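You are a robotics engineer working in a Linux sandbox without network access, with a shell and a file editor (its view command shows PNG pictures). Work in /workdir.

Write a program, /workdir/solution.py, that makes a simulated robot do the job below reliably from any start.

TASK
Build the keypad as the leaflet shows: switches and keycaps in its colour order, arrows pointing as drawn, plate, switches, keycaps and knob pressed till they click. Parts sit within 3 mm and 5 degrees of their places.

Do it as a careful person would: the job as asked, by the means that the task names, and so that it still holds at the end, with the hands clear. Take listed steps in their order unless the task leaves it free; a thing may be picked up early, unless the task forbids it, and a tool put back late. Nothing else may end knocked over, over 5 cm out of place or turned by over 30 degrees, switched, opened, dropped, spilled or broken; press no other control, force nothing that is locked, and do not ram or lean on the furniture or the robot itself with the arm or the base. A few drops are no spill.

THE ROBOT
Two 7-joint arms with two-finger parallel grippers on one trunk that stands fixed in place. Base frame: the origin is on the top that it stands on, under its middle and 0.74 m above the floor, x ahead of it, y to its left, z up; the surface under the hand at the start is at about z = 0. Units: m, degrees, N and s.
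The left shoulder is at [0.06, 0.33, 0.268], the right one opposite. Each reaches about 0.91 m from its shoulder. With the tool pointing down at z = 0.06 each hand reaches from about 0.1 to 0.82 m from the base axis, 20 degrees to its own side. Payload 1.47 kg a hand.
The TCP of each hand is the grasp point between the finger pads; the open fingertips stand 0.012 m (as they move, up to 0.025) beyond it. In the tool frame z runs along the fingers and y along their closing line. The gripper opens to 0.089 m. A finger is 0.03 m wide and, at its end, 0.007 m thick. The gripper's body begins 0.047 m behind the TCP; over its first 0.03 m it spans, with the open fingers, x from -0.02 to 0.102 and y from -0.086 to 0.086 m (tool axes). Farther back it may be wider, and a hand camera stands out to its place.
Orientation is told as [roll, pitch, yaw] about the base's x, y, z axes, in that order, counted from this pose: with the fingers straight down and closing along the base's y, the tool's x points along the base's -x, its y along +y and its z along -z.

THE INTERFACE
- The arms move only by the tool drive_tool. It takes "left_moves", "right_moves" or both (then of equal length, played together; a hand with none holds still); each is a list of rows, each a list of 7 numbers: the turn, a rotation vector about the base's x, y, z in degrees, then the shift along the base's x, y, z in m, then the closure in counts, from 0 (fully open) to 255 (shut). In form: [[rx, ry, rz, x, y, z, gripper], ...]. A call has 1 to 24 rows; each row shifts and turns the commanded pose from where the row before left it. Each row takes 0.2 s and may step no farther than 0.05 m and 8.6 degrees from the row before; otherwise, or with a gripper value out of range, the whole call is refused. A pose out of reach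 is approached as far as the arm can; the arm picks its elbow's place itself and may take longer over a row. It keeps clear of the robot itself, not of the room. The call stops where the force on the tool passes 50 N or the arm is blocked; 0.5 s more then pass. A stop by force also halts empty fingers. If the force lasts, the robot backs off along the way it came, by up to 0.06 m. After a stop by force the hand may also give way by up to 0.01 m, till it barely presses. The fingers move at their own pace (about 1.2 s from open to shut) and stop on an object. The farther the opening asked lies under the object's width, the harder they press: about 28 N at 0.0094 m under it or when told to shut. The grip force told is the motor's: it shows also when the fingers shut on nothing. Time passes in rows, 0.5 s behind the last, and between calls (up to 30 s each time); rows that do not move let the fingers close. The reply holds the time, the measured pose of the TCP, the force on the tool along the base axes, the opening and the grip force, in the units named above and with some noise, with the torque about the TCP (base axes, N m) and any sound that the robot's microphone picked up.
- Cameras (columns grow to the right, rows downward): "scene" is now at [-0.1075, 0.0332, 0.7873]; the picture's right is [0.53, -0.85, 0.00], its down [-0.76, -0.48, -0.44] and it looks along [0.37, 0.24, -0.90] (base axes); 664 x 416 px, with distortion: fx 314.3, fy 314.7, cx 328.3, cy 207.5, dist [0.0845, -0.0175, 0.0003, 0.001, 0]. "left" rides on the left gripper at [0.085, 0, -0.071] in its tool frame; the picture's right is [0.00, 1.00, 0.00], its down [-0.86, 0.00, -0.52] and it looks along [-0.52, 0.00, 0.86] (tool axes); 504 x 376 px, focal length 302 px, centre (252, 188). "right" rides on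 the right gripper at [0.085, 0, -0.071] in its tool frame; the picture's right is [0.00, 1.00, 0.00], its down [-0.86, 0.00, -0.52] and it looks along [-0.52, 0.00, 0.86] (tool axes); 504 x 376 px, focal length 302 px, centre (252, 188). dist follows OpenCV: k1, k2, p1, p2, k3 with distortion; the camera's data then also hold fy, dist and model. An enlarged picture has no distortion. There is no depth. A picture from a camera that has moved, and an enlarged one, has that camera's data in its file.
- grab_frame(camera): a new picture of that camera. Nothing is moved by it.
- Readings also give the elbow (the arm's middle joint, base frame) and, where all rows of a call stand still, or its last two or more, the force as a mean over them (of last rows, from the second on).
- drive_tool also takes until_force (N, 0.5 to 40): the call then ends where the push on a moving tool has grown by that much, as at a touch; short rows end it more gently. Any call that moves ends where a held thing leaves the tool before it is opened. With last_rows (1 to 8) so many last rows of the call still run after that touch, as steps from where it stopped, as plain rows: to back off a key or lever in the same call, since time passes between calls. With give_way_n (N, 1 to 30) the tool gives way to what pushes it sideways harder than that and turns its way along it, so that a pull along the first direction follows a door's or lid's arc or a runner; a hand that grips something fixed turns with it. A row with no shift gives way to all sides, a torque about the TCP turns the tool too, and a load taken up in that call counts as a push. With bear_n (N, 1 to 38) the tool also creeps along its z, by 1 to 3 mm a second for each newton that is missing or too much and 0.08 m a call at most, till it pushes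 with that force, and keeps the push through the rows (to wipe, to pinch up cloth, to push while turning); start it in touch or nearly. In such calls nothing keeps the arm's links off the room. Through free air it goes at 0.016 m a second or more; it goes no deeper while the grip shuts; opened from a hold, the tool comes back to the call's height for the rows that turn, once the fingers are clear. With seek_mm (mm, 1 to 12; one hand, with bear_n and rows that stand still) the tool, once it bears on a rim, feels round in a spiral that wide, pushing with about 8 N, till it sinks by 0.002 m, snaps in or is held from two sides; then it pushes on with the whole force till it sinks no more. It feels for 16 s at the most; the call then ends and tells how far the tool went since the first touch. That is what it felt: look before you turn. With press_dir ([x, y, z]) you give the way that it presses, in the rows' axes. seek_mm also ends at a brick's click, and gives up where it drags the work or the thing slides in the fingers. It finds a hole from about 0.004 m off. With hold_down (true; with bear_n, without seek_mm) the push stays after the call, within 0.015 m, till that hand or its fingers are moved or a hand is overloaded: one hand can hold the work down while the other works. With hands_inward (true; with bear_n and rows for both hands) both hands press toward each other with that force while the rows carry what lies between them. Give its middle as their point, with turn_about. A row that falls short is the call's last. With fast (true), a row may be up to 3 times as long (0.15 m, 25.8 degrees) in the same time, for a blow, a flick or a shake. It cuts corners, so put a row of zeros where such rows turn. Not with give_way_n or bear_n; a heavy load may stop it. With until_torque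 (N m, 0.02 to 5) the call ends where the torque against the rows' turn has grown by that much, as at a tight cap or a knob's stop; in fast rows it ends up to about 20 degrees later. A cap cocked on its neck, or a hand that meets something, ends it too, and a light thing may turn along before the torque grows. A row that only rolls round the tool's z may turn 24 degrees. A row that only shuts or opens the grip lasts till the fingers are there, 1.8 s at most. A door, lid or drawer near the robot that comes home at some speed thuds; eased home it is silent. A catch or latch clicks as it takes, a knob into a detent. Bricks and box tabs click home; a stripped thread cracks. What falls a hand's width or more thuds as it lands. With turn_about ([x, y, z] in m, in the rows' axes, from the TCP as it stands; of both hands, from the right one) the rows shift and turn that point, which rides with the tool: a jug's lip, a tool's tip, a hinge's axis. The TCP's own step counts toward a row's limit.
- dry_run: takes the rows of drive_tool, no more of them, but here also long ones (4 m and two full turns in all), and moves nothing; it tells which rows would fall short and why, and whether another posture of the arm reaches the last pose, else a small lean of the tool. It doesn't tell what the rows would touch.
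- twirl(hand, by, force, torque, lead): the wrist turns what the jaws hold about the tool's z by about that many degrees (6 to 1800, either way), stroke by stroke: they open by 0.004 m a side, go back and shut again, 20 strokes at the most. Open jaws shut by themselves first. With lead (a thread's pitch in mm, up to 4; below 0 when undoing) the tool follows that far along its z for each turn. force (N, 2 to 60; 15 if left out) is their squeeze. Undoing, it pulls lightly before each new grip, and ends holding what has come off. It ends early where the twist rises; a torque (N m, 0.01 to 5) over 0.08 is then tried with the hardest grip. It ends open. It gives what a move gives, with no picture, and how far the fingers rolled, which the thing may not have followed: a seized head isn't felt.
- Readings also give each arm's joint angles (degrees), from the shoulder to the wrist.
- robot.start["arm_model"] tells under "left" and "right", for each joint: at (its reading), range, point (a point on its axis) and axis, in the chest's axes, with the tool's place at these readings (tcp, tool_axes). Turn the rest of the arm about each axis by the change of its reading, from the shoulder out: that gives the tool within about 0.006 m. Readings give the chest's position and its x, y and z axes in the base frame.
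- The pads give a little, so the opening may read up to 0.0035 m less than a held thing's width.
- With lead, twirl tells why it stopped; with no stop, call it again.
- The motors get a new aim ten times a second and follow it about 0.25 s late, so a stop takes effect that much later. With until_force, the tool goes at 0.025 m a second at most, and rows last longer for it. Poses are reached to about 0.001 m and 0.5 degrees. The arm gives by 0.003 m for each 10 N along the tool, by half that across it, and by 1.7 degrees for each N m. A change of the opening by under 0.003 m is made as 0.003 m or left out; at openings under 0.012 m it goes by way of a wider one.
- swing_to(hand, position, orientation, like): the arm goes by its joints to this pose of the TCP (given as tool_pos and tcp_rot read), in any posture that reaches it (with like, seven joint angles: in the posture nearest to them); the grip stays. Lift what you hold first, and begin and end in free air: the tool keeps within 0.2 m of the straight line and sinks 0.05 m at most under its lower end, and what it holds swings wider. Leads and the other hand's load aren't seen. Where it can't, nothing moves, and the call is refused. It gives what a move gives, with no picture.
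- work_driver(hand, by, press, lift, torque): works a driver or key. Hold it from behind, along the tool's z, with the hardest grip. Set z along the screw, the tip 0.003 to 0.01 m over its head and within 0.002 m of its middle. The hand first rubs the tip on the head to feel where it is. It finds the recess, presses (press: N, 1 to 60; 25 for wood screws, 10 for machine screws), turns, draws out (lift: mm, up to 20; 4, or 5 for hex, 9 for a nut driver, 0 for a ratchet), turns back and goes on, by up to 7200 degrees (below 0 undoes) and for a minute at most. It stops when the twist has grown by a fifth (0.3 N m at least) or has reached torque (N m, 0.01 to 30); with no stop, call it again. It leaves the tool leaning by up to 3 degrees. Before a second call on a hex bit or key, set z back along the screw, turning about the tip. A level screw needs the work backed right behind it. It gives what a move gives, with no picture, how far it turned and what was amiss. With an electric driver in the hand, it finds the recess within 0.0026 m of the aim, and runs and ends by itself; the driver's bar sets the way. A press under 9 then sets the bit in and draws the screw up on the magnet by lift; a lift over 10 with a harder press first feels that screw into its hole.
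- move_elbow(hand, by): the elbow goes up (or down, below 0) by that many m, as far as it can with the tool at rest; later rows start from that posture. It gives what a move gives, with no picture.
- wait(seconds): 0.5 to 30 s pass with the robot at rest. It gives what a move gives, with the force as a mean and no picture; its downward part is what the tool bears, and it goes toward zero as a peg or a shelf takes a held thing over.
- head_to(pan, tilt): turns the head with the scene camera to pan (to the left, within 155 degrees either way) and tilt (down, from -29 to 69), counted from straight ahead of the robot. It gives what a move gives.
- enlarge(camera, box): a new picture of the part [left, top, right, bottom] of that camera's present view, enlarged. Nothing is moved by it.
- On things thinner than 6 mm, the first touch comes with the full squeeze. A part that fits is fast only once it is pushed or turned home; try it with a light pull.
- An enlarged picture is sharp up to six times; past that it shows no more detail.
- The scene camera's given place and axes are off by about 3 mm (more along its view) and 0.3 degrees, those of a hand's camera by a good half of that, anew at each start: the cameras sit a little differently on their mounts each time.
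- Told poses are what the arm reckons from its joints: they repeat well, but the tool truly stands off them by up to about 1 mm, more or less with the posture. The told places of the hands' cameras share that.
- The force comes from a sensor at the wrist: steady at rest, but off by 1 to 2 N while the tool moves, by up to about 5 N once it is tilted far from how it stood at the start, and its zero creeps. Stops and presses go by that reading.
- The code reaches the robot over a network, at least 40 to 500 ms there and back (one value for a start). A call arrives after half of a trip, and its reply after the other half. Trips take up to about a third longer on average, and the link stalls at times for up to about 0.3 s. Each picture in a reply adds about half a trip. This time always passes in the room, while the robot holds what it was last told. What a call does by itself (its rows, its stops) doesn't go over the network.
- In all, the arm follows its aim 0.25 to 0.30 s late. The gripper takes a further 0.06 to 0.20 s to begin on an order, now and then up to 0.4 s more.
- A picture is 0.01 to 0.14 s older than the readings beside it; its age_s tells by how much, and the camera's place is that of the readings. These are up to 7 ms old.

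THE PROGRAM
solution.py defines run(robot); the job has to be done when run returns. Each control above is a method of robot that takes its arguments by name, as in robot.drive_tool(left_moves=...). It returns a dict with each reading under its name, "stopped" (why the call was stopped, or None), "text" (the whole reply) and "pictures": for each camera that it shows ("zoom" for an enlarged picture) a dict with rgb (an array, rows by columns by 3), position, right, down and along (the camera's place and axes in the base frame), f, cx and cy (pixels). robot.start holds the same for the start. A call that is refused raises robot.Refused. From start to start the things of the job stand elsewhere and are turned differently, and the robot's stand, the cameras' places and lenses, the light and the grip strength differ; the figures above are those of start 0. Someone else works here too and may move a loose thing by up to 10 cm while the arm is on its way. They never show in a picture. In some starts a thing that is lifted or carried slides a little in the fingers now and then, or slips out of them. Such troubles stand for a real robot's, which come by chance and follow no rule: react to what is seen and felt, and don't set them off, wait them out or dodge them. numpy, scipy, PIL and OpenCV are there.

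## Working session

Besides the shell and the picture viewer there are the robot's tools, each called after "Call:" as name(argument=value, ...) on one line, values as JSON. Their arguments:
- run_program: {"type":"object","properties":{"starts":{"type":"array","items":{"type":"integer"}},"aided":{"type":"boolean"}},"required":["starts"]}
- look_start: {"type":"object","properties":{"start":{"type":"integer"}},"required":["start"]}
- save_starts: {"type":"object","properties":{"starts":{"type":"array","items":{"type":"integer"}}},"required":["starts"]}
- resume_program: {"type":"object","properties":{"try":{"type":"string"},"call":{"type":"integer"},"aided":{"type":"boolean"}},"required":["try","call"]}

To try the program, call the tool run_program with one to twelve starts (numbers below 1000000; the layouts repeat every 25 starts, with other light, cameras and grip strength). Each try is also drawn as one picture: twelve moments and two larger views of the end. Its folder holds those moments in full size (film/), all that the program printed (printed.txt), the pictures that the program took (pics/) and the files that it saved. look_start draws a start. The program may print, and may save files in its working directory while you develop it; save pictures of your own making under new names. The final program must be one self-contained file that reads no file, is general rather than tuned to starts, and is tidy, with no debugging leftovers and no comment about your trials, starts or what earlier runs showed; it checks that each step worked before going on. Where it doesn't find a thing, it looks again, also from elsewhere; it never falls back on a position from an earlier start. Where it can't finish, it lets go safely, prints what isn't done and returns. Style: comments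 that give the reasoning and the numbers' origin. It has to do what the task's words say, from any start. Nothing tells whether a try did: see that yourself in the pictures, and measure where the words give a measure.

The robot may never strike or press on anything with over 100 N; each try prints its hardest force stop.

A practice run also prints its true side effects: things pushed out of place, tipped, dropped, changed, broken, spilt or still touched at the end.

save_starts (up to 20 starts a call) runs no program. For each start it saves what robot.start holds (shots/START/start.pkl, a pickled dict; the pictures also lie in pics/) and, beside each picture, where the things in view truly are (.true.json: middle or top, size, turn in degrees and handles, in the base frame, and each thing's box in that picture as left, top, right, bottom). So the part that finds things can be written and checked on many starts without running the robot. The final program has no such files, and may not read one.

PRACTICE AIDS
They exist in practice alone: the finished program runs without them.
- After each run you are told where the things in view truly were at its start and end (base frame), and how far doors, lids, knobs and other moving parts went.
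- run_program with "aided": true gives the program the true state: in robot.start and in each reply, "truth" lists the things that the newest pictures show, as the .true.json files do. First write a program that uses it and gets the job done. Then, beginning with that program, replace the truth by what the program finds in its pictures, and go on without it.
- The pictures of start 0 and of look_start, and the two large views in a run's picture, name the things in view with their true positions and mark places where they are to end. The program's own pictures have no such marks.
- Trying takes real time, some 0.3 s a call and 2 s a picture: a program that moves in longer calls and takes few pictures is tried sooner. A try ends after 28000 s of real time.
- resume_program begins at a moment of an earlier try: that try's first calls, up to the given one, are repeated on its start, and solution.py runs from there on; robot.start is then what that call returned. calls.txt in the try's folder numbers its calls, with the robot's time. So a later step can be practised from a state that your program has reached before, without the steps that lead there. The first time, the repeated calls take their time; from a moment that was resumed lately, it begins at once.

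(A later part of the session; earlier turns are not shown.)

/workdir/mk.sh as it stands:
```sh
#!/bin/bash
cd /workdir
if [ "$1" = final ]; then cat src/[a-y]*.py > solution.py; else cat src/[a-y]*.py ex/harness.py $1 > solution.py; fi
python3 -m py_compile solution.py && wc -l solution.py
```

```bash
cd /workdir && sed -n 431,870p src/h_job.py
```

```text
        """From now on the held part is only good for being put down and taken anew."""
        part, grasp, inside = self.held
        self.held = part, grasp._replace(fine=False), inside

    def check_hold(self):
        if self.hand.opening < self.hold - 2 * MM:
            self.distrust_grasp()
            raise Setback(f"the {self.held[0].name} slips in the fingers")

    def let_go(self):
        part, grasp, inside = self.held
        part.T, self.held = self.hand.T @ inside, None
        self.hand.grip(self.hand.opening + 6 * MM)

    def free_places(self, part, yaw):
        """Level poses for the part on the bare table, those with much room and a short way there first."""
        taken = (self.obstacles(part).heights > 0) | (np.abs(GRID - WORK_PLACE) > (0.2, 0.25)).any(-1)
        room = ndimage.distance_transform_edt(~taken) * CELL
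        spots = GRID[::6, ::6][room[::6, ::6] > part.size[1] / 2 + 0.008]
        radius = np.linalg.norm(spots - self.hand.base, axis=1)
        # While the keypad's place isn't known, the part goes back to where it came from.
        start = part.T if self.keypad.T is None else self.hand.T
        cost = np.linalg.norm(spots - start[:2, 3], axis=1) + 3 * np.clip(0.25 - radius, 0, 1)
        cost -= 6 * np.minimum(room[cell_of(spots)], 0.04 + part.size[0] / 4)
        outline = part_points(part)
        for spot in spots[np.argsort(cost)]:
            for change in sorted(range(-180, 180, 15), key=abs):
                T = flat(*spot, 0, yaw + change)
                if room[cell_of(apply(T, outline))].min() > 0.008:
                    yield T

    def setting_down(self):
        """Tool poses that set the held part down where it can be taken for building or, if it is the case, built on."""
        hand = self.hand
        part, _, inside = self.held
        obstacles, points = self.obstacles(), hand_points(hand.opening, hand.opening + 6 * MM)
        # The tool leans so that the part is as upright as can be, and is lowered till the part or a finger touches.
        tool = tool_pose(0, 0, 0, 0, np.clip(math.degrees(math.atan2(inside[0, 2], -inside[2, 2])), *LEANS))
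        lowest = np.vstack([apply(tool @ inside, part.shape.corners()), apply(tool, points[:TIP_POINTS])])[:, 2].min()
        upright = (tool @ inside)[2, 2] > 0.7
        yaw = yaw_of(tool @ inside) if upright else 0
        tool = flat(0, 0, 0, -yaw) @ pose((*-apply(tool @ inside, part.middle)[:2], -lowest)) @ tool
        if not upright:
            # It has to be taken again and turned further, with a hand that leans the other way.
            lying, wanted = tool @ inside, rough_grasps(part, tool @ inside)
            least = min((grasp.cost for grasp in wanted), default=0)
            wanted = [grasp for grasp in wanted if grasp.cost < least + 6]
        else:
            usable = part is not self.keypad and self.keypad.T is not None and self.usable(part, self.keypad.T)
            lying, wanted = np.eye(4), usable or fine_grasps(part)

        def suits(T):
            return self.workable(T) if part is self.keypad else self.grasps(part, T @ lying, wanted, obstacles)

        offered = []
        for choosy in (True, False):
            for T in self.free_places(part, yaw + yaw_of(hand.T @ pose(rotation=DOWN))):
                if any(is_near(T, other, 30, 100) for other in offered):
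                    continue
                if hand.reaches(T @ tool) and obstacles.clear(raised(T @ tool, 5 * MM), points):
                    if not choosy or suits(T):
                        offered.append(T)
                        yield T @ tool

    def set_down(self):
        """Bring the held part onto the table, feeling the way: something may have been put there meanwhile."""
        hand = self.hand
        self.check_hold()
        self.look_in_hand()
        for force in (3, 8):
            hover = self.go((raised(T, HOVER) for T in islice(self.setting_down(), 12)), lambda T: [raised(T, -HOVER)])
            self.check_hold()
            hand.lower(raised(hover, -HOVER - 3 * MM), force)
            self.check_hold()
            # If the touch comes early at two places, the part just hangs lower than it seemed to; 8 N swing it back.
            if hand.T[2, 3] < hover[2, 3] - HOVER + 6 * MM or force == 8:
                return
            self.note_touch()
            self.follow([hover])

    def put_aside(self):
        """Leave the held part in a free place."""
        hand, (part, grasp, _) = self.hand, self.held
        if grasp.tow:
            # The case's 6 N and the sensor's error with a leaning tool (5 N) must not pass for an obstacle.
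            hand.lower(pose(grasp.tow * part.T[:3, 0]) @ raised(hand.aim, MM), 16)
        else:
            self.set_down()
        self.let_go()
        if part.T[2, 2] > 0.7:
            part.T = flat(*apply(part.T, part.middle)[:2], 0, yaw_of(part.T))
        hand.move(hand.aim @ BACK)

    def shift(self, part):
        """Move a part to a better place; if a neighbour leaves the fingers no room, move that first."""
        if self.take(part):
            return self.put_aside()
        near = self.neighbours(part, 0.04)
        blocker = next((other for count, other in enumerate(near, 1) if self.choose(part, (), *near[:count])), None)
        if blocker and self.take(blocker):
            return self.put_aside()
        try:
            self.nudge(part)
        finally:
            # Even if nothing was pushed, a new survey is worth while: what seemed to be in the way may be gone.
            part.lose()

    def nudge(self, part):
        """Push a part that can't be gripped, like a plate that leans on the case, 3 cm toward the open table."""
        hand, obstacles = self.hand, self.obstacles(part)
        corners, points, pushes = apply(part.T, part.shape.corners()), hand_points(0, 0), []
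        room = np.sqrt(CELL * ndimage.distance_transform_edt(obstacles.heights < corners[:, 2].min() + 2 * MM))
        for angle, aside, yaw in product(range(0, 360, 30 if part.small else 90), (0, -0.15, 0.15), (90, 270, 0, 180)):
            frame = flat(0, 0, 0, yaw_of(part.T) + angle)
            x, y, z = apply(inverse(frame), corners).T
            back = x < x.min() + 3 * MM
            # The shut fingertips, 30 by 16 mm, come down 4 mm behind the part, level with the middle of that side.
            start = frame @ tool_pose(x.min() - (0.012 if yaw % 180 else 0.019), y[back].mean() + aside * np.ptp(y),
                                      max(z[back].mean() - MM, 1.5 * MM) + tip_reach(0), yaw)
            way = 0.034 * frame[:3, 0]
            stroke = np.array([pose(share * way) @ start for share in (0, 0.5, 1)])
            if hand.reaches(stroke).all() and obstacles.clear(stroke, points, "narrow").all():
                merit = room[cell_of(corners + way)].mean() - np.linalg.norm(WORK_PLACE - (part.T[:3, 3] + way)[:2])
                pushes.append((merit + 0.02 * obstacles.clear(stroke, points).all(), stroke))
        hand.grip(0)
        for _, stroke in sorted(pushes, key=lambda push: -push[0])[:12]:
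            poses = self.route(raised(stroke[0], HOVER), stroke)
            if poses:
                self.follow(poses, step=0.04)
                if not hand.lower(stroke[0], 3):
                    hand.lower(stroke[-1], 6)
                return self.follow([hand.T @ BACK])
        raise Setback(f"the fingers can't get at the {part.name}")

    # -- building -------------------------------------------------------------

    def workable(self, T):
        """Whether the remaining parts can be built into a keypad at that pose."""
        obstacles = self.obstacles(self.keypad, *self.remaining()[:1])
        return tilt_of(T) < 2 and all(self.usable(part, T, obstacles) for part in self.remaining())

    def orient(self):
        """Turn the keypad's frame so that the orange label is on its -y side, as in the leaflet."""
        keypad, shares = self.keypad, {}
        # The label is on the side wall, from x = -53 to -21 mm; it is looked for on both walls.
        label = np.stack(np.meshgrid(np.linspace(-50, -24, 14), [-25.2], np.linspace(4, 9, 3)), -1)[0] * MM
        for half_turn in (0, 180):
            T = keypad.T @ flat(0, 0, 0, half_turn)
            poses = self.viewpoints(T[:3, 3], 0.21, yaw_of(T) + np.array([90, 65, 115, 45, 135]), (0, 12))
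            if any(map(self.route, poses)):
                self.go(poses)
                self.relocate(keypad)
                points = apply(keypad.T @ flat(0, 0, 0, half_turn), label)
                rgb, _ = self.hand.look(points.reshape(-1, 3), 2).colours(points)
                rgb = rgb * self.gains
                shares[half_turn] = np.mean(likeness(rgb / rgb.mean(-1, keepdims=True), "label"))
        if not shares:
            raise Setback("the case's label can't be seen")
        # If only one wall can be seen, the label is on the other unless it shows on this one.
        half_turn = max((0, 180), key=lambda angle: shares.get(angle, 0.35))
        keypad.T = keypad.T @ flat(0, 0, 0, half_turn)
        self.oriented = True

    def insert(self):
        """Lower the held part into its seat; if it meets the rim, work it in."""
        hand, keypad = self.hand, self.keypad
        part, grasp, _ = self.held
        kind, snaps = KINDS[part.kind], hand.snaps
        lead = (kind.entry - kind.seat) * MM

        def seated():
            self.check_hold()
            return hand.snaps > snaps or hand.T[2, 3] - goal[2, 3] < limit

        for _ in range(2):
            hover = self.go([raised(self.seat(part) @ grasp.tool, HOVER)], lambda T: [raised(T, -HOVER)])
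            self.check_hold()
            if not self.refine(keypad):
                # The load can hide nearly all of the keypad, so it gets a second look from the side.
                self.go([pose(side * keypad.T[:3, 1]) @ hover for side in (0.055, -0.055)])
                self.relocate(keypad)
                self.go([raised(self.seat(part) @ grasp.tool, HOVER)])
            if not self.ready(part):
                raise Setback("the keypad has moved")
            sits_well = self.sits_well()
            self.follow([raised(self.seat(part) @ inverse(self.held[2]), lead + 7 * MM)])
            self.check_hold()
            # A dark part can be misjudged against the dark holes, so it gets a second look against another background.
            if not sits_well and not self.sits_well():
                self.distrust_grasp()
                raise Setback(f"the {part.name} has slid in the fingers")
            self.line_up()
            goal = self.seat(part) @ inverse(self.held[2])
            self.follow([raised(goal, lead + 3.5 * MM)])
            hand.move(raised(goal, -3 * MM), step=1.5 * MM, until_force=TOUCH)
            # Parts that have to be pressed stop 1 to 1.6 mm over their seats, and heights are known to 1 mm.
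            limit = min(2.4 * MM, 0.6 * lead)
            if not seated():
                hand.wiggle(1.5 if part.small else 0.4)
                # A small part is now either in or on the rim. Seeking when it is in would only drag the keypad round.
                limit = min(3.4 * MM, 0.85 * lead) if part.small else limit
            for _ in range(2):
                if seated() or not hand.seek():
                    break
            # Once it has entered, the part draws the light keypad along with it.
            keypad.T = pose((*(hand.T - goal)[:2, 3], 0)) @ keypad.T
            if seated():
                return self.let_go()
            self.follow([raised(hand.aim, 0.02)], step=0.004)
        self.distrust_grasp()
        raise Setback(f"the {part.name} doesn't go into its seat")

    def sits_well(self):
        """Whether the held part is seen near enough to its proper place in the fingers; if so, that measure is kept."""
        part, grasp, _ = held = self.held
        limits = (3, 5) if part.small else (7, 8)
        if self.look_in_hand() and is_near(grasp.tool @ self.held[2], np.eye(4), *limits, part.kind == "knob"):
            return True
        self.held = held
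        return False

    def line_up(self):
        """Measure the keypad right below the held part. Both are seen by one camera, whose own errors then cancel."""
        keypad, part = self.keypad, self.held[0]
        view = self.hand.look(apply(self.seat(part), rect(56, 56, 5) if part.small else rect(135, 55, 0)), 1.1)
        firm = (1.5, 1.5, 0.02, 0.02, 0.02, 0.5)
        T, quality = search(self.past_load(view, 0.7 * MM), keypad.shape, shifted(keypad.T, 2 * MM), firm, keypad.T)
        if quality > 0.6:
            keypad.T = T

    def nearest_grip(self, part):
        """Of the tool poses that put the part in, the one for which the hand has to turn least."""
        goals = [self.seat(part) @ grasp.tool for grasp in self.usable(part, self.keypad.T)]
        if not goals:
            raise Setback("the keypad has moved")
        return min(goals, key=lambda goal: round(np.linalg.norm(rotation_between(self.hand.aim, goal))))

    def press(self, part):
        """Push the part with the shut fingertips, a few newtons more at a time, till it clicks."""
        hand = self.hand
        yaw = yaw_of(inverse(self.seat(part)) @ self.nearest_grip(part) @ pose(rotation=DOWN))
        home = self.seat(part) @ gripping(KINDS[part.kind].fine[0][0], part.size[2] / MM, yaw, 0)
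        # The fingers shut above the part and, on the plate, above the encoder's shaft (33 mm).
        above = raised(home, 0.008 if part.small else 0.015)
        if np.linalg.norm(hand.aim[:2, 3] - home[:2, 3]) > 0.025 or not is_near(hand.aim, home, 150, 10):
            self.go([raised(home, HOVER)])
        self.follow([raised(hand.aim, above[2, 3] - hand.aim[2, 3])])
        hand.grip(0)
        self.follow([above])
        snaps, rest = hand.snaps, hand.force
        hand.move(raised(home, -2 * MM), step=1.5 * MM, until_force=TOUCH)
        for _ in range(24):
            push = hand.force - rest
            # Push fits take up to about 35 N, and at 50 N the robot stops by itself.
            if hand.snaps > snaps or push[2] > 44:
                break
            # The arm gives 0.3 mm a newton, and pushes sideways as it bends: steer that away.
            row = np.r_[0, 0, 0, np.clip(0.12 * push[:2], -0.8, 0.8) * MM, -0.3 * min(5, 46 - push[2]) * MM]
            if not hand.drive([row, np.zeros(6), np.zeros(6)], loaded=True):
                break
        hand.move(raised(home, 2 * MM), step=0.004, loaded=True)

    def inspect(self, part):
        """Look at the keypad from above with the fingers open, and tell whether the part lies in its place."""
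        hand, keypad = self.hand, self.keypad
        others = [other for other in self.built if other is not part]
        hand.set_opening(0.06)
        self.go([raised(self.nearest_grip(part), 0.05)])
        hand.grip(0.06)
        self.relocate(keypad)
        seat = self.seat(part)
        view = hand.look(apply(seat, part.shape.corners()), 1.7 if part.small else 1.15)
        if part.small:
            # An empty hole has much the same outline as a switch.
            silhouette = Silhouette(view, part, self.gains, apply(seat, part.middle))
            if part not in self.built and silhouette.shares(silhouette.painted(seat))[0] < 0.2:
                return False
            view.blockers += [(solid.moved(keypad.T), -0.2 * MM) for solid in assembly(others).solids]
        # Held to the seat's height, a part that stands on the rim fits only well beside its place.
        T, quality = search(view, part.shape, shifted(seat, MM), (3, 3, 0.05, 0.1, 0.1, 3), seat)
        return quality > 0.55 and is_near(T, seat, 2.2, 4, part.kind == "knob")

    def in_seat(self, part):
        """Whether the part, as last seen, lies in its place or needs only a push to get there."""
        limits = (1.9, 2) if part.kind == "board" else (3, 6)
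        return any(is_near(part.T @ flat(0, 0, 0, yaw), self.seat(part), *limits, part.kind == "knob")
                   for yaw in range(0, 360, part.symmetry))

    def add(self, part):
        """From now on the part belongs to the keypad."""
        self.built.append(part)
        self.shaken = False
        self.keypad.shape, self.keypad.symmetry = assembly(self.built), 360

    def check_board(self):
        """Nothing holds the board till the plate is on, so a plate that fell or jammed may have knocked it out."""
        board, self.shaken = self.built[0], False
        if not self.inspect(board):
            board.lose(self.seat(board))
            self.built, self.keypad.shape = [], case_shape()
            raise Setback("the board has left its place")

    def ready(self, part):
        """Whether the part is in the hand in such a way that it can go straight into the keypad as that now stands."""
        held, grasp, _ = self.held
        return (held is part and grasp.fine and self.oriented and not self.shaken and self.workable(self.keypad.T)
                and any(np.allclose(grasp.tool, other.tool) for other in self.usable(part, self.keypad.T)))

    def fetch(self, part):
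        """Do the next thing toward having the part in the hand or in its seat; True if it is."""
        keypad = self.keypad
        if not self.held:
            if not self.workable(keypad.T):
                return self.shift(keypad)
            if not self.oriented:
                self.orient()
            if self.in_seat(part):
                return True
            if self.shaken:
                if part in self.neighbours(keypad, 0.006):
                    return self.shift(part)
                self.check_board()
            if not self.take(part, self.usable(part, keypad.T)):
                return self.shift(part)
        return self.ready(part) or self.put_aside()

    def attempt(self, part):
        """Do what is next needed to get the part in; returns True once it is."""
        hand, keypad = self.hand, self.keypad
        self.straighten_arm()
        missing = [thing for thing in (keypad, part) if thing.T is None and thing not in self.built]
        if missing:
            if self.held:
                self.put_aside()
            self.survey(missing)
            # A long part that has fallen on the case hides it.
            if keypad.T is None and self.built and part.T is not None and part not in self.built:
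                if part.T[2, 3] > 0.011 and np.linalg.norm(part.T[:2, 3] - keypad.lost) < 0.06:
                    return self.shift(part)
            for thing in missing:
                if thing.T is None:
                    raise Setback(f"the {thing.name} is nowhere to be seen")
        if part not in self.built:
            if not self.fetch(part):
                return False
            snaps = hand.snaps
            try:
                if self.held:
                    self.insert()
                if part.kind != "board" and hand.snaps == snaps:
                    self.press(part)
            finally:
                if hand.snaps > snaps and not self.held:
                    self.add(part)
        seen = self.inspect(part)
        if part in self.built:
            if not seen:
                self.doubt(part, "clicked, but isn't seen in its place")
        elif seen:
            if part.kind != "board":
                self.doubt(part, "is seen in its place, but no click was heard")
            self.add(part)
        else:
            part.lose(self.seat(part))
            raise Setback(f"the {part.name} isn't in its place")
        return True

    def doubt(self, part, remark):
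        """A step whose check only half succeeds is repeated twice; then the job goes on, and says so."""
        self.doubts.append(part)
        if self.doubts.count(part) < 3:
            raise Setback(f"the {part.name} {remark}")
        print(f"Not certain: the {part.name} {remark}.")

    def back_off(self):
        """Get clear after a setback, and feel whether the fingers still hold something."""
        hand = self.hand
        if hand.T[2, 3] < 0.09:
            hand.move(hand.aim @ pose((0, 0, -min(HOVER, 0.1 - hand.T[2, 3]))))
        if self.held:
            hand.grip(0)
            self.hold = hand.opening
            if hand.opening < 2 * MM:
                self.held[0].lose(hand.T)
                self.held = None

    def empty_hand(self):
        """Put down whatever is still held: in a free place if there is a way, else straight down."""
        try:
            if self.held:
                self.put_aside()
        except Setback:
            if self.held:
                self.hand.lower(raised(self.hand.aim, -self.hand.aim[2, 3]), 3)
                self.let_go()

    def withdraw(self, home):
        """Take the hand clear of the work and, if there is a way, back to where it began."""
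        self.hand.move(self.hand.aim @ pose((0, 0, -0.08)))
        poses = self.route(home)
        if poses:
            self.hand.move(*poses, step=0.04)

    def build(self):
        """Work through the leaflet's steps; returns what stopped the job, or None."""
        for part in self.remaining():
            trouble = f"the {part.name} can't be got into the hand the right way"
            for count in range(ATTEMPTS):
                self.waywardness = 2 * max(0, count - 5) * (count % 3 == 0)
                # The board may have to be put back before the plate can go on.
                due, before = part if part in self.built else self.remaining()[0], self.hand.aim
                try:
                    if self.attempt(due) and due is part:
                        break
                except (Setback, self.hand.robot.Refused, ValueError) as setback:
                    # A refused call, or a fit that finds nothing to hold on to, is got over in the same way.
                    trouble, self.shaken = str(setback), due.kind == "plate" and len(self.built) == 1
                    self.back_off()
                    if is_near(self.hand.aim, before, 5, 5):
                        self.sidestep()
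                if self.vain_searches == 4:
                    return trouble
            else:
                return trouble
        return None


def run(robot):
    # The left hand reaches everything, so the right one is put out of its way, turning with its arm.
    right = Hand(robot, "right")
    right.rise(0.04)
    right.move(*right.arc(right.aim, tool_pose(0.3, -0.5, 0.34, right.polar(right.T)[3] - 35)), step=0.04)
    builder = Builder(robot)
    builder.hand.rise(0.03)
    home = builder.hand.aim
    trouble = builder.build()
    builder.empty_hand()
    builder.withdraw(home)
    if trouble:
        print(f"Stopped: {trouble}. Not built in:", ", ".join(part.name for part in builder.remaining()))
```

```bash
cd /workdir && ./mk.sh && cat ex/harness.py && cat sb.sh lg.sh rs.py
```

```text
2122 solution.py


# ===== development harness =====
import pickle, time, traceback
_LOG = open('log.txt', 'w'); _KEEP = []; _S = dict(depth=0, n=0, truth={}, t=0, pics=0)
def P(*a): print(f"[{_S['n']:4d} {_S['t']:6.0f}]" + '  ' * _S['depth'], *a, file=_LOG, flush=True)
def desc(T): return 'None' if T is None else f"({T[0,3]/MM:.1f},{T[1,3]/MM:.1f},{T[2,3]/MM:.1f} y{yaw_of(T):.1f} t{math.degrees(math.acos(np.clip(T[2,2],-1,1))):.1f})"
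def _d(x):
    if isinstance(x, Part): return x.name
    if isinstance(x, Grasp): return f"G(fine={x.fine} askew={x.askew} c={x.cost:.1f} {desc(x.tool)})"
    if isinstance(x, np.ndarray) and x.shape == (4, 4): return desc(x)
    if isinstance(x, (list, tuple)): return f'[{len(x)}]'
    if isinstance(x, (View, Overview)) or callable(x): return ''
    if isinstance(x, float): return f'{x:.3f}'
    return str(x)[:40]
class _Robot:
    def __init__(s, r): s._r = r; s.start = r.start; s.Refused = r.Refused
    def __getattr__(s, name):
        def call(**k):
            try: r = getattr(s._r, name)(**k)
            except s._r.Refused as e: P('REFUSED', name, str(e)[:150]); raise
            _S['n'] += 1; _S['t'] = r.get('t', _S['t']); _S['pics'] += len(r.get('pictures') or {})
            for t in r.get('truth', []): _S['truth'][t['name']] = t
            if r.get('heard'): P('HEARD', r['heard'], r.get('left_wrist_force'))
            if r.get('stopped'): P('stopped:', r['stopped'][:70], r.get('left_tool_pos'), r.get('left_wrist_force'))
            for key in r:
                if 'out of reach' in key: P(name, key[:40], str(r[key])[:110])
                if 'would fall short' in key: P('DRY', len(k.get('left_moves', [])), key[:60], str(r[key])[:200])
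            if name == 'move_elbow': P('elbow', r['left_joint angles'], r['left_tool_pos'])
            return r
        return call
def _wrap(cls, name, post=None):
    f = getattr(cls, name)
    def g(self, *a, **k):
        P(name, *map(_d, a)); _S['depth'] += 1
        try:
            r = f(self, *a, **k)
            if post or r is not None: P('->', _d(r), post(self, *a) if post else '')
            return r
        except Setback as e:
            if not getattr(e, 'told', 0): P('SETBACK', e); e.told = 1
            raise
        except ValueError as e:
            if not getattr(e, 'told', 0): P(traceback.format_exc()); e.told = 1
            raise
        finally: _S['depth'] -= 1
    setattr(cls, name, g)
for _n in 'survey take put_aside shift nudge check_board insert press attempt sidestep'.split(): _wrap(Builder, _n)
_wrap(Hand, 'upright_elbow', lambda s: s.joints)
_wrap(Builder, 'straighten_arm', lambda s: s.hand.joints)
_wrap(Builder, 'orient', lambda s: desc(s.keypad.T))
_accept = Builder.accept
def _acc(self, part, view, T, q, doubt):
    r = _accept(self, part, view, T, q, doubt)
    P('see', part.name, desc(T), f'q={q:.2f}', 'OK' if r else 'NO', desc(part.T) if r else '')
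    _KEEP.append(dict(tag='see', name=part.name, view=_v(view), T=T, q=q, ok=r, n=_S['n'], built=len(self.built))); return r
Builder.accept = _acc
def _v(view): return dict(rgb=view.rgb, f=view.f, cx=view.centre[0] + .5, cy=view.centre[1] + .5, T=view.T, blockers=[(s.low, s.high, m) for s, m in view.blockers])
_search = search
def search(view, *a):
    r = _search(view, *a); _S['last'] = (view, *r); return r
_lih = Builder.look_in_hand
def _lh(self):
    r = _lih(self); view = _S['last'][0]; part, grasp, inside = self.held; e = row_between(np.eye(4), grasp.tool @ inside); free = grasp.tool @ inverse(self.hand.T) @ _S['last'][1]
    P('in hand', part.name, f"q={_S['last'][2]:.2f}", 'tool-nominal deg', np.round(e[:3], 1), 'mm', np.round(e[3:] / MM, 2), f'freez={free[2,3]/MM:.2f} op={self.hand.opening/MM:.1f}')
    _KEEP.append(dict(tag='held', name=part.name, view=_v(view), T=_S['last'][1], q=_S['last'][2], n=_S['n'], tool=self.hand.T, built=len(self.built), keypad=self.keypad.T)); return r
Builder.look_in_hand = _lh
_lu = Builder.line_up
def _lu2(self):
    a = self.keypad.T; _lu(self); e = row_between(np.eye(4), inverse(a) @ self.keypad.T); P('keypad moved', np.round(e[3:5] / MM, 2), round(e[2], 2))
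Builder.line_up = _lu2
_ch = Builder.check_hold
def _ch2(self):
    part, g, inside = self.held
    if self.keypad.T is not None and part is not self.keypad:
        e = inverse(self.seat(part)) @ self.hand.T @ inside
        if np.linalg.norm(e[:3, 3]) < .03: P('part in seat frame', desc(e), np.round(self.hand.force, 1))
    _ch(self)
Builder.check_hold = _ch2
_is = Builder.inspect
def _is2(self, part):
    r = _is(self, part); v, T, q = _S['last']; P('seated', r, part.name, desc(inverse(self.seat(part)) @ T), f'q={q:.2f}')
    _KEEP.append(dict(tag='seated', name=part.name, view=_v(v), T=T, q=q, n=_S['n'], keypad=self.keypad.T, built=len(self.built))); return r
Builder.inspect = _is2
_rf = Builder.reach_for
def _rf2(self, part, fine):
    g, T = _rf(self, part, fine); P('grasp', _d(g), 'world', desc(T @ g.tool) if g else '', 'j', self.hand.joints); return g, T
Builder.reach_for = _rf2
_gr = Hand.grip
def _gr2(self, o):
    _gr(self, o)
    if o == 0 and self.opening > .001: P(f'gripped {self.opening/MM:.1f}')
Hand.grip = _gr2
_ex = Builder.examine
def _ex2(self, part, view, place, last):
    T, q = _ex(self, part, view, place, last); _S['ex'] = (place, last)
    if q < .6: P('exam', part.name, 'at', desc(place), '->', desc(T), f'q={q:.2f}'); _KEEP.append(dict(tag='exam', name=part.name, view=_v(view), T=T, q=q, n=_S['n'], built=len(self.built), place=place, last=last))
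    return T, q
Builder.examine = _ex2
_wrap(Hand, 'seek'); _wrap(Hand, 'wiggle')
import zlib, base64
_STATES = {}
def _snap(b):
    h = b.hand; idx = b.parts.index
    return zlib.compress(pickle.dumps(dict(T=[p.T for p in b.parts], lost=[p.lost for p in b.parts], built=[idx(p) for p in b.built], oriented=b.oriented, shaken=b.shaken, hold=b.hold,
        held=b.held and (idx(b.held[0]), tuple(b.held[1]), b.held[2]), holders=b.holders, fixed=b.fixed, gains=b.gains,
        hand={k: v for k, v in h.__dict__.items() if k != 'robot'})))
def _restore(robot, blob):
    d = pickle.loads(zlib.decompress(blob)); init = Hand.__init__
    def fake(s, r, name): s.__dict__.update(d['hand']); s.robot = r
    Hand.__init__ = fake; b = Builder(robot); Hand.__init__ = init
    for p, T in zip(b.parts, d['T']): p.T = T
    for p, T in zip(b.parts, d.get('lost', [])): p.lost = T
    for i in d['built']: b.add(b.parts[i])
    for k in 'oriented hold holders fixed gains'.split(): setattr(b, k, d[k])
    b.shaken = d.get('shaken', len(b.built) == 1)
    if d['held']: b.held = (b.parts[d['held'][0]], Grasp(*d['held'][1]), d['held'][2])
    return b
_at = Builder.attempt
def _at2(self, part):
    _STATES[_S['n']] = _snap(self); return _at(self, part)
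Builder.attempt = _at2
_run = run
def run(robot):
    t0 = time.time()
    try: _run(_Robot(robot))
    except Exception: P(traceback.format_exc()); raise
    finally:
        P('END real', round(time.time() - t0), 'pics', _S['pics']); pickle.dump(_KEEP, open('keep.pkl', 'wb')); pickle.dump(_STATES, open('states.pkl', 'wb'))

#!/bin/bash
# setbacks and oddities of all starts of a run
for d in runs/$1_start*; do echo "== $d $(tail -1 $d/log.txt | sed 's/  */ /g')"; grep -e SETBACK -e "wiggle" -e "seek$" -e "seek " -e put_aside -e "shift " -e "nudge " -e check_board -e CHAOS -e Traceback -e Error -e "HEARD [^s]" -e "stopped:" -e REFUSED $d/log.txt | grep -v -e "push on" -e "it sank" -e "changed by as" | sed -e 's/  */ /g' -e 's/^\[ *\([0-9]*\) *[0-9]*\]/\1/' -e 's/stopped: stopped in row [0-9]* (left hand)://' -e 's/SETBACK the/!/' | cut -c1-70 | tr '\n' ';'; echo; done
#!/bin/bash
# compact view of a run's log: lg.sh folder [from call] [to call]
awk -v f=${2:-0} -v t=${3:-99999} '{n=substr($0,2,4)+0; if (n>=f && n<=t) print}' runs/$1*/log.txt | grep -v -e straighten -e "None \[" -e "by as muc" -e "-> True" -e "dry_run" -e "attempt" -e upright_elbow -e "see case.*q=0.9.*OK" | sed -e 's/  */ /g' -e 's/tool-nominal //' -e 's/^\[ *\([0-9]*\) *[0-9]*\]/\1/' -e 's/ OK (.*/ OK/' -e 's/part in seat frame/psf/' -e 's/ j \[.*//' -e 's/stopped: stopped in row [0-9]* (left hand)://' | cut -c1-150
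"""rs.py RUN CALL [nparts] [extra.py]: solution.py that resumes from the attempt that began after that call"""
import sys,pickle,glob,base64,os
d=glob.glob(f'runs/{sys.argv[1]}*')[0]; S=pickle.load(open(d+'/states.pkl','rb'))
if len(sys.argv)<3: print(sorted(S)); sys.exit()
n=int(sys.argv[2]); k=int(sys.argv[3]) if len(sys.argv)>3 else 99
open('ex/resume.py','w').write(f'''
def _run(robot):
    _S['n'] = {n}
    b = _restore(robot, base64.b64decode({base64.b64encode(S[n])!r}))
    todo = b.remaining()[:{k}]; rem = b.remaining; first = [1]
    b.remaining = lambda: (todo if first and first.pop() else rem())
    print(b.build()); b.empty_hand(); b.hand.move(b.hand.aim @ pose((0, 0, -0.08)))
''' + (open(sys.argv[4]).read() if len(sys.argv)>4 else ''))
os.system('./mk.sh ex/resume.py'); print(os.path.basename(d), n)
```

Call:
run_program(starts=[21,23,13])

```text
start 21: the program ran to its end; ended at 1213 s after 822 calls; force stops 0; side effects: none; picture: runs/058_start21/film.png
truly, at the start (base frame, m): keypad case middle [0.31, 0.215, 0.01], turned -89.0 degrees; keypad board middle [0.139, 0.241, 0.01], turned -17.0 degrees; switch plate middle [0.289, 0.047, 0.017], turned -92.0 degrees; red key switch middle [0.193, 0.357, 0.007], turned 102.0 degrees; blue key switch middle [0.234, 0.251, 0.008], turned -31.0 degrees; brown key switch middle [0.374, 0.177, 0.008], turned 120.0 degrees; yellow key switch middle [0.409, 0.216, 0.008], turned 137.0 degrees; green keycap middle [0.14, 0.074, 0.006], turned -11.0 degrees; orange keycap middle [0.175, 0.308, 0.006], turned -159.0 degrees; volume knob middle [0.371, 0.298, 0.008], turned -160.0 degrees; switch holder middle [0.311, 0.426, 0.003], turned -80.0 degrees; leaflet middle [0.577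, 0.278, 0.133], turned -94.0 degrees; plate holder middle [0.289, 0.047, 0.007], turned -92.0 degrees; scrap tray middle [0.36, -0.14, 0.013], turned -90.0 degrees; new lens middle [0.25, -0.18, 0.012], turned -90.0 degrees; phone case pack middle [0.798, 0.016, 0.248], turned -90.0 degrees
truly, at the end (base frame, m): keypad case middle [0.31, 0.215, 0.01], turned -89.0 degrees; keypad board middle [0.311, 0.215, 0.022], turned -89.0 degrees; switch plate middle [0.29, 0.075, 0.017], turned -92.0 degrees; blue key switch middle [0.234, 0.251, 0.008], turned -31.0 degrees; brown key switch middle [0.374, 0.177, 0.008], turned 120.0 degrees; yellow key switch middle [0.409, 0.216, 0.008], turned 137.0 degrees; green keycap middle [0.14, 0.074, 0.006], turned -11.0 degrees; orange keycap middle [0.175, 0.308, 0.006], turned -159.0 degrees; clear dome middle [0.395, -0.453, 0.026], turned -90.0 degrees; camera parts holder middle [0.33, -0.495, 0.003], turned -90.0 degrees; leaflet middle [0.577, 0.278, 0.133], turned -94.0 degrees; leaflet middle [0.599, -0.35, 0.133], turned -90.0 degrees
Stopped: the fingers can't get at the plate. Not built in: plate, red switch, blue switch, brown switch, yellow switch, green keycap, orange keycap, purple keycap, teal keycap, knob

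start 23: the program ran to its end; ended at 1155 s after 696 calls; force stops 0; side effects: none; picture: runs/058_start23/film.png
truly, at the start (base frame, m): keypad case middle [0.329, 0.244, 0.01], turned 30.0 degrees; keypad board middle [0.18, 0.335, 0.014], turned -174.0 degrees; switch plate middle [0.326, 0.022, 0.017], turned -94.0 degrees; red key switch middle [0.144, 0.112, 0.008], turned -80.0 degrees; blue key switch middle [0.142, 0.213, 0.008], turned 142.0 degrees; brown key switch middle [0.337, 0.52, 0.008], turned 26.0 degrees; yellow key switch middle [0.225, 0.147, 0.008], turned 87.0 degrees; green keycap middle [0.449, 0.281, 0.006], turned -52.0 degrees; orange keycap middle [0.484, 0.514, 0.006], turned 106.0 degrees; purple keycap middle [0.393, 0.431, 0.012], turned 87.0 degrees; volume knob middle [0.193, 0.242, 0.008], turned 134.0 degrees; switch holder middle [0.315, 0.384, 0.003], turned -90.0 degrees; leaflet middle [0.591, 0.23, 0.133], turned -93.0 degrees; plate holder middle [0.326, 0.022, 0.007], turned -94.0 degrees; scrap tray middle [0.36, -0.14, 0.013], turned -90.0 degrees; phone case pack middle [0.798, 0.017, 0.248], turned -90.0 degrees
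truly, at the end (base frame, m): keypad case middle [0.327, 0.24, 0.01], turned 30.0 degrees; keypad board middle [0.18, 0.335, 0.014], turned -174.0 degrees; switch plate middle [0.326, 0.022, 0.017], turned -94.0 degrees; red key switch middle [0.144, 0.112, 0.008], turned -80.0 degrees; blue key switch middle [0.142, 0.213, 0.008], turned 142.0 degrees; yellow key switch middle [0.225, 0.147, 0.008], turned 87.0 degrees; green keycap middle [0.449, 0.281, 0.006], turned -52.0 degrees; volume knob middle [0.193, 0.242, 0.008], turned 134.0 degrees; switch holder middle [0.315, 0.384, 0.003], turned -90.0 degrees; clear dome middle [0.395, -0.453, 0.026], turned -90.0 degrees; camera parts holder middle [0.33, -0.495, 0.003], turned -90.0 degrees; leaflet middle [0.591, 0.23, 0.133], turned -93.0 degrees; leaflet middle [0.599, -0.35, 0.133], turned -90.0 degrees; phone case pack middle [0.803, 0.323, 0.488], turned -90.0 degrees
Stopped: the fingers can't get at the board. Not built in: board, plate, red switch, blue switch, brown switch, yellow switch, green keycap, orange keycap, purple keycap, teal keycap, knob

start 13: the program ran to its end; ended at 701 s after 466 calls; force stops 0; side effects: none; picture: runs/058_start13/film.png
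truly, at the start (base frame, m): keypad case middle [0.305, 0.16, 0.01], turned 26.0 degrees; keypad board middle [0.139, 0.008, 0.014], turned -28.0 degrees; switch plate middle [0.276, -0.006, 0.017], turned -84.0 degrees; red key switch middle [0.415, 0.161, 0.008], turned -85.0 degrees; blue key switch middle [0.164, 0.341, 0.008], turned 72.0 degrees; brown key switch middle [0.182, 0.153, 0.008], turned -165.0 degrees; yellow key switch middle [0.446, 0.028, 0.008], turned 99.0 degrees; green keycap middle [0.204, 0.377, 0.01], turned -54.0 degrees; orange keycap middle [0.503, 0.422, 0.006], turned 120.0 degrees; purple keycap middle [0.154, 0.244, 0.006], turned 88.0 degrees; teal keycap middle [0.286, 0.33, 0.012], turned -149.0 degrees; volume knob middle [0.174, -0.083, 0.014], turned 13.0 degrees; leaflet middle [0.605, 0.159, 0.133], turned -91.0 degrees; switch holder middle [0.32, 0.337, 0.003], turned -90.0 degrees; phone case pack middle [0.798, -0.034, 0.248], turned -90.0 degrees; plate holder middle [0.276, -0.006, 0.007], turned -84.0 degrees
truly, at the end (base frame, m): keypad case middle [0.305, 0.159, 0.01], turned 26.0 degrees; keypad board middle [0.305, 0.159, 0.022], turned 26.0 degrees; switch plate middle [0.305, 0.159, 0.019], turned 26.0 degrees; red key switch middle [0.265, 0.14, 0.024], turned 116.0 degrees; yellow key switch middle [0.316, 0.165, 0.024], turned 26.0 degrees; green keycap middle [0.265, 0.14, 0.033], turned 26.0 degrees; orange keycap middle [0.282, 0.148, 0.033], turned -154.0 degrees; purple keycap middle [0.299, 0.156, 0.033], turned 26.0 degrees; teal keycap middle [0.316, 0.165, 0.033], turned 26.0 degrees; volume knob middle [0.341, 0.177, 0.03], turned 56.0 degrees; switch holder middle [0.32, 0.337, 0.003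], turned -90.0 degrees; plate holder middle [0.276, -0.006, 0.007], turned -84.0 degrees; leaflet middle [0.605, 0.159, 0.133], turned -91.0 degrees; clear dome middle [0.395, -0.503, 0.026], turned -90.0 degrees; camera parts holder middle [0.33, -0.545, 0.003], turned -90.0 degrees; leaflet middle [0.599, -0.4, 0.133], turned -90.0 degrees
```

```bash
cd /workdir && cat src/a_head.py src/c_parts.py src/e_hand.py
```

```text
"""Build the four-key keypad of the leaflet: board, plate, four switches, four keycaps, knob.

The left hand does the work with its own camera. It looks over the table from above, tells each part by its colour
and by fitting its known shape to enlarged pictures, and measures part and seat again in one view before putting it
in. A part counts as built in when it has clicked and is seen in its place. Whatever lies awkwardly, has been moved
or has fallen is found again and set down in a free place from where it can be taken properly.
"""

import math
import re
from collections import namedtuple
from itertools import chain, islice, product, tee, zip_longest

import cv2
import numpy as np
from scipy import ndimage
from scipy.spatial.transform import Rotation

MM = 0.001


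# ---------------------------------------------------------------------------
# The parts of the kit. Sizes are in mm as measured in close views; each part's
# origin is the middle of its underside, and x runs along the row to the knob.
# ---------------------------------------------------------------------------

KEY_X = (-45.0, -26.0, -7.0, 12.0)
KNOB_X = 40.0
PIN_X = 60.5
CASE_TOP = 15.0


def case_shape():
    shape = Shape().body(rect(132.2, 50, 1.2), rect(132.2, 50, 10.4), foot=0.5, top=0.3, upright=0.3)
    shape.body(rect(129.6, 49.7, 10.4), rect(129.6, 49.7, CASE_TOP), foot=0, upright=0.3)
    shape.loop(rect(113.4, 33.5, CASE_TOP), 1, -1)
    for x in (-PIN_X, PIN_X):
        shape.body(ring(3.9, CASE_TOP, x), ring(3.9, 18.6, x), top=0)
        shape.body(ring(3.9, 18.6, x), ring(1.9, 20.3, x), foot=0)
    return shape


def board_shape():
    shape = Shape().body(rect(110, 30, 0), rect(110, 30, 1.6), foot=0.5, upright=0)
    for x in KEY_X:
        shape.body(rect(10.8, 5.7, 1.6, x), rect(10.8, 5.7, 3.5, x), upright=0)
    shape.body(rect(12, 12, 1.6, KNOB_X), rect(12, 12, 3.5, KNOB_X), foot=0, upright=0)
    shape.body(ring(9, 3.5, KNOB_X), ring(9, 10, KNOB_X))
    shape.body(ring(6, 10, KNOB_X), ring(6, 19, KNOB_X))
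    return shape.body(ring(6, 19, KNOB_X), ring(2.7, 20.5, KNOB_X), foot=0)


def plate_shape():
    shape = Shape().body(rect(130, 50.1, 0), rect(130, 50.1, 5), foot=0.5)
    for x in KEY_X:
        shape.loop(rect(14.07, 14.07, 5, x), 1, -1)
    for x, diameter in ((KNOB_X, 10.2), (-PIN_X, 4.3), (PIN_X, 4.3)):
        shape.loop(ring(diameter, 5, x), 1, -1)
    return shape


def switch_shape():
    shape = Shape().body(rect(12.2, 12.2, 0), rect(13.8, 13.8, 1.2), foot=0.5, top=0, upright=0)
    shape.body(rect(13.8, 13.8, 1.2), rect(13.8, 13.8, 5), top=0)
    shape.body(rect(15.5, 15.5, 5), rect(15.5, 15.5, 6), top=0)
    shape.body(rect(14.5, 14.5, 6), rect(13.8, 13.8, 11.55), foot=0)
    shape.body(rect(4.04, 4.04, 11.55), rect(4.04, 4.04, 14.1), top=0.3)
    return shape.body(rect(4.04, 4.04, 14.1), rect(2.65, 2.65, 15.1), foot=0)


def cap_shape(arrow):
    """A keycap with a white arrow at that angle from its x axis, or with a white square if arrow is None."""
    shape = Shape().body(rect(17.95, 17.95, 0), rect(18.15, 18.15, 3.4), top=0.5)
    shape.body(rect(18.15, 18.15, 3.4), rect(14.8, 14.8, 11), foot=0)
    shape.loop(rect(6.4, 6.4, 0), 1, 1)  # the socket, seen from below
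    if arrow is None:
        return shape.loop(rect(6.4, 6.4, 11.25), 1.5, 1)
    triangle = np.array([[3.74, 0, 11.25], [-3.68, 4.32, 11.25], [-3.68, -4.32, 11.25]]) * MM
    return shape.loop(triangle @ turn((0, 0, arrow)).T, 1.5, 1)


def knob_shape():
    """A twelve-sided skirt, with flats across x and y, under a round top."""
    shape = Shape().body(*(ring(20, z, sides=12) @ turn((0, 0, 15)).T for z in (0, 10)), top=0)
    shape.loop(ring(7, 0), 2)  # the bore, seen from below
    shape.body(ring(19.3, 10), ring(19.3, 14.7), foot=0, top=0)
    return shape.body(ring(19.3, 14.7), ring(18.8, 15.1), foot=0.3, upright=0)


class Part:
    """A piece of the kit. It looks the same after a turn by symmetry degrees; T is its pose once it has been seen."""

    def __init__(self, name, kind, colour, shape, symmetry, x=0.0):
        self.name, self.kind, self.colour, self.shape, self.symmetry, self.x = name, kind, colour, shape, symmetry, x
        self.size = np.ptp(shape.corners(), axis=0)
        self.middle = np.array([0, 0, self.size[2] / 2])
        self.small = self.size[0] < 0.03
        self.T = None
        self.lost = None  # where it was when it was last missed

    def place(self, T=None):
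        """The level pose of its middle when it lies at T, or as it was last seen."""
        T = self.T if T is None else T
        return flat(*apply(T, self.middle), yaw_of(T))

    def lies_at(self, place, distance):
        return np.linalg.norm((self.place() - place)[:2, 3]) < distance

    def lose(self, T=None):
        self.T, self.lost = None, (self.T if T is None else T)[:2, 3]


def kit():
    """The parts in the order of the leaflet's steps, with its colours and arrows from the label's end to the knob's."""
    parts = [Part("case", "case", None, case_shape(), 180), Part("board", "board", None, board_shape(), 360),
             Part("plate", "plate", None, plate_shape(), 360)]
    for x, colour in zip(KEY_X, ("red", "blue", "brown", "yellow")):
        parts.append(Part(colour + " switch", "switch", colour, switch_shape(), 90, x))
    for x, colour, arrow in zip(KEY_X, ("green", "orange", "purple", "teal"), (0, None, -90, 90)):
        parts.append(Part(colour + " keycap", "cap", colour, cap_shape(arrow), 90 if arrow is None else 360, x))
    return parts + [Part("knob", "knob", "gold", knob_shape(), 30, KNOB_X)]


# ---------------------------------------------------------------------------
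# One arm with its gripper and camera
# ---------------------------------------------------------------------------

DOWN = np.diag([-1.0, 1.0, -1.0])  # the tool's axes at roll = pitch = yaw = 0
FULL_OPENING = 0.0888
PICTURE = np.array([504, 376])
WRIST = pose((0, 0, -0.247))  # where the last joints meet, in the tool frame


def tool_pose(x, y, z, yaw, lean=0.0):
    """A tool that points down; a positive lean tips it about the closing line so that the camera's side rises."""
    return pose((x, y, z), turn((0, 0, yaw)) @ turn((0, lean, 0)) @ DOWN)


def raised(T, height):
    return pose((0, 0, height)) @ T


def tip_reach(opening):
    """How far the fingertips stand beyond the TCP: they swing on links 55 mm long, from 12 mm open to 24 mm shut."""
    return math.sqrt(0.055 ** 2 - (0.0355 - (FULL_OPENING - opening) / 2) ** 2) - 0.030


def finger_marks():
    """Edges of the fully open fingers in the tool frame (mm), with the side on which the brighter table lies."""
    shape = Shape()
    for hand in (1, -1):
        for a, b, side in (((-10, 44.4, 11), (10, 44.4, 11), 1), ((15, 52.14, -4), (15, 52.14, 7), -1),
                           ((14.95, 46.6, 11.2), (14.95, 50.6, 11.2), 1), ((-14.28, 44.4, -8), (-14.28, 44.4, 5), 1)):
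            shape.line(np.multiply(a, (MM, hand * MM, MM)), np.multiply(b, (MM, hand * MM, MM)), 1, side * hand)
    return shape


def row_between(A, B):
    return np.r_[rotation_between(A, B), B[:3, 3] - A[:3, 3]]


def stepped(T, row):
    return pose(T[:3, 3] + row[3:], turn(row[:3]) @ T[:3, :3])


class Hand:
    """T is the measured pose of the tool, aim the commanded one, which rows are counted from."""

    def __init__(self, robot, name):
        self.robot, self.name = robot, name
        self.base = np.array(robot.start["arm_model"][name]["point"][0][:2])
        self.counts = 0
        self.snaps = 0
        self.read(robot.start)
        self.aim = self.T
        picture = robot.start["pictures"][name]
        self.focal = float(picture["f"])
        self.mount = self.told_mount = inverse(self.T) @ camera_pose(picture)
        self.mount_quality = 0.65  # a fit has to show more than one finger's edges to replace the told mount

    def read(self, reply):
        angles = reply[self.name + "_tcp_rot"]
        self.T = pose(reply[self.name + "_tool_pos"], Rotation.from_euler("xyz", angles, True).as_matrix() @ DOWN)
        self.opening = reply[self.name + "_opening"]
        self.joints = reply[self.name + "_joint angles"]
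        self.force = np.array(reply[self.name + "_wrist_force"])
        self.snaps += len(re.findall("snap|click", reply.get("heard") or ""))

    def drive(self, rows, loaded=False, **options):
        """Play rows and tell whether all were reached; loaded says that the arm is meant to be bent by a push."""
        for first in range(0, len(rows), 24):
            chunk = rows[first:first + 24]
            moves = [[*map(float, row), self.counts] for row in chunk]
            reply = self.robot.drive_tool(**{self.name + "_moves": moves}, **options)
            self.read(reply)
            if reply["stopped"] or any("out of reach" in key for key in reply):
                self.aim = self.T
                return False
            for row in chunk:
                self.aim = stepped(self.aim, row)
            if not loaded:
                # Each stop scatters by 0.3 mm about the aim, so the aim is known best as a running mean.
                error = row_between(self.aim, self.T)
                astray = np.linalg.norm(error[3:]) > 2 * MM or np.linalg.norm(error[:3]) > 1.5
                self.aim = self.T if astray else stepped(self.aim, 0.3 * error)
        return True

    def move(self, *poses, step=0.012, **options):
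        """Go through poses on straight lines, in rows of at most step metres and 8 degrees; True if it got there."""
        for _ in range(3):
            rows = []
            for A, B in zip((self.aim, *poses), poses):
                row = row_between(A, B)
                count = max(1, math.ceil(np.linalg.norm(row[:3]) / 8), math.ceil(np.linalg.norm(row[3:]) / step))
                rows += [row / count] * count
            if not self.drive(rows, **options):
                return False
            if is_near(self.aim, poses[-1], 1.5, 1.5):
                return True
            # Next to a joint's end the arm can stay behind without saying so.
            poses = poses[-1:]
        return False

    def lower(self, T, force):
        """Go slowly to T; True if something was touched on the way."""
        return not self.move(T, step=2.5 * MM, until_force=force)

    def wiggle(self, degrees):
        """Bear lightly on what is held and turn it to and fro, so that its chamfer draws it in."""
        self.drive([np.r_[0, 0, sign * degrees, 0, 0, 0] for sign in (1, -1, -1, 1) * 2], bear_n=9)
        self.aim = self.T

    def seek(self):
        """Bear lightly on a rim and feel round for the hole; tell whether the tool sank."""
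        height = self.T[2, 3]
        self.drive([np.zeros(6)] * 2, bear_n=8, seek_mm=3)
        self.aim = self.T
        return self.T[2, 3] < height - 0.7 * MM

    def rise(self, height):
        return self.move(raised(self.aim, height))

    def set_opening(self, opening):
        self.counts = round(255 * (1 - opening / FULL_OPENING))

    def grip(self, opening):
        self.set_opening(opening)
        self.drive([np.zeros(6)])

    def can_follow(self, poses):
        """Ask the robot whether the arm gets through these poses without meeting a joint's end or itself."""
        if len(poses) > 24:
            poses = [poses[round(i)] for i in np.linspace(0, len(poses) - 3, 22)] + poses[-2:]
        moves = [[*map(float, row_between(A, B)), self.counts] for A, B in zip((self.aim, *poses), poses)]
        try:
            reply = self.robot.dry_run(**{self.name + "_moves": moves})
        except self.robot.Refused:
            return False
        return not any("would fall short" in key for key in reply)

    def polar(self, T):
        """Radius, bearing and height of tool poses about the arm's own axis, and the tool's yaw less that bearing."""
        x, y = T[..., 0, 3] - self.base[0], T[..., 1, 3] - self.base[1]
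        bearing = np.degrees(np.arctan2(y, x))
        yaw = np.degrees(np.arctan2(-T[..., 1, 0] - T[..., 0, 1], T[..., 1, 1] - T[..., 0, 0]))
        return np.stack([np.hypot(x, y), bearing, T[..., 2, 3], (yaw - bearing) % 360], -1)

    def arc(self, A, B):
        """Poses from A to B round the arm's own axis, so that the last joint never passes its end."""
        ends = self.polar(np.array([A, B]))
        tilts = [rotation_between(pose(rotation=DOWN), flat(0, 0, 0, -e[1] - e[3]) @ T) for e, T in zip(ends, (A, B))]
        radius, bearing, height, twist = ends[1] - ends[0]
        length = np.linalg.norm([radius, math.radians(bearing) * ends[:, 0].max(), height])
        angle = np.linalg.norm([bearing + twist, *(tilts[1] - tilts[0])])
        count = math.ceil(max(length / 0.03, angle / 7.5, abs(twist) / 12, 1e-3))
        poses = []
        for share in np.arange(1, count + 1) / count:
            radius, bearing, height, twist = ends[0] + share * (ends[1] - ends[0])
            place = flat(*self.base, height, bearing) @ flat(radius, 0, 0, twist)
            poses.append(place @ pose(rotation=turn(tilts[0] + share * (tilts[1] - tilts[0])) @ DOWN))
        return poses

    def reaches(self, poses):
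        """A quick first test: the last joint stays 22 degrees from its end, and the wrist within the arm's range."""
        wrist = self.polar(poses @ WRIST)
        twists = np.abs(np.stack([wrist[..., 3], self.polar(poses)[..., 3]]) - 180).max(0)
        return (twists < 158) & (wrist[..., 0] > 0.183) & (wrist[..., 0] < 0.68)

    def upright_elbow(self):
        """The elbow drifts sideways over many moves and uses up the last joint's range; put it back on top."""
        _, bearing, _, twist = self.polar(self.T @ WRIST)
        like = [-bearing, self.joints[1], 0, self.joints[3], 0, self.joints[5], twist - 180]
        angles = Rotation.from_matrix(self.T[:3, :3] @ DOWN).as_euler("xyz", True)
        try:
            self.read(self.robot.swing_to(hand=self.name, position=self.T[:3, 3].tolist(), orientation=angles.tolist(),
                                          like=[float(angle) for angle in like]))
        except self.robot.Refused:
            return
        self.aim = self.T

    def fingers(self, T, opening):
        """The fingers as solids with a margin, for telling what they hide."""
        tip, gap = tip_reach(opening) / MM + 0.5, opening / MM / 2
        solids = []
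        for side in (1, -1):
            finger = rect(30, 13, tip - 45, 0, side * (gap + 6.5)), rect(30, 8, tip, 0, side * (gap + 4))
            links = rect(24, 40, tip - 75, 0, side * (gap + 23)), rect(24, 16, tip - 28, 0, side * (gap + 11))
            solids += [Solid(*finger), Solid(*links)]
        return [(solid.moved(T), 0.3 * MM) for solid in solids]

    def picture(self, box=None):
        if box is None:
            picture = self.robot.grab_frame(camera=self.name)["pictures"][self.name]
        else:
            picture = self.robot.enlarge(camera=self.name, box=[round(float(v)) for v in box])["pictures"]["zoom"]
        # The picture tells the pose to more places than the readings do.
        self.T = camera_pose(picture) @ inverse(self.told_mount)
        view = View(picture, self.T @ self.mount)
        view.blockers = self.fingers(self.T, self.opening)
        return view

    def pixels(self, T, points):
        """Where points would lie in the plain picture with the tool at T."""
        d = apply(inverse(T @ self.mount), points)
        return d[..., :2] / np.maximum(d[..., 2:], 1e-3) * self.focal + PICTURE / 2

    def look(self, points, margin=1.3):
        """A picture enlarged round the points, by six times at most."""
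        pixels = np.clip(self.pixels(self.T, points), 0, PICTURE)
        low, high = pixels.min(0), pixels.max(0)
        half = PICTURE / 2 * np.clip(np.max((high - low) / PICTURE) * margin, 1 / 6, 1)
        middle = np.clip((low + high) / 2, half, PICTURE - half)
        return self.picture((*(middle - half), *(middle + half)))

    def calibrate(self):
        """Find how the camera sits on its mount from the open fingers. The picture that shows them best counts."""
        view = self.picture((72, 110, 432, 376))
        view.blockers = []
        # It may sit several mm off in any direction, and one fit bridges only 2 mm.
        guesses = [self.T @ pose(np.multiply(offset, MM)) for offset in product((-4, 0, 4), (-5, -2, 0, 2, 5), (-3, 3))]
        fits = [fit(view, finger_marks(), T, (4, 4, 4, 0.02, 0.02, 0.02), (14, 10, 6, 4, 3), self.T) for T in guesses]
        seen, quality = max(fits, key=lambda found: found[1])
        if quality > self.mount_quality:
            self.mount, self.mount_quality = inverse(seen) @ self.T @ self.mount, quality
```

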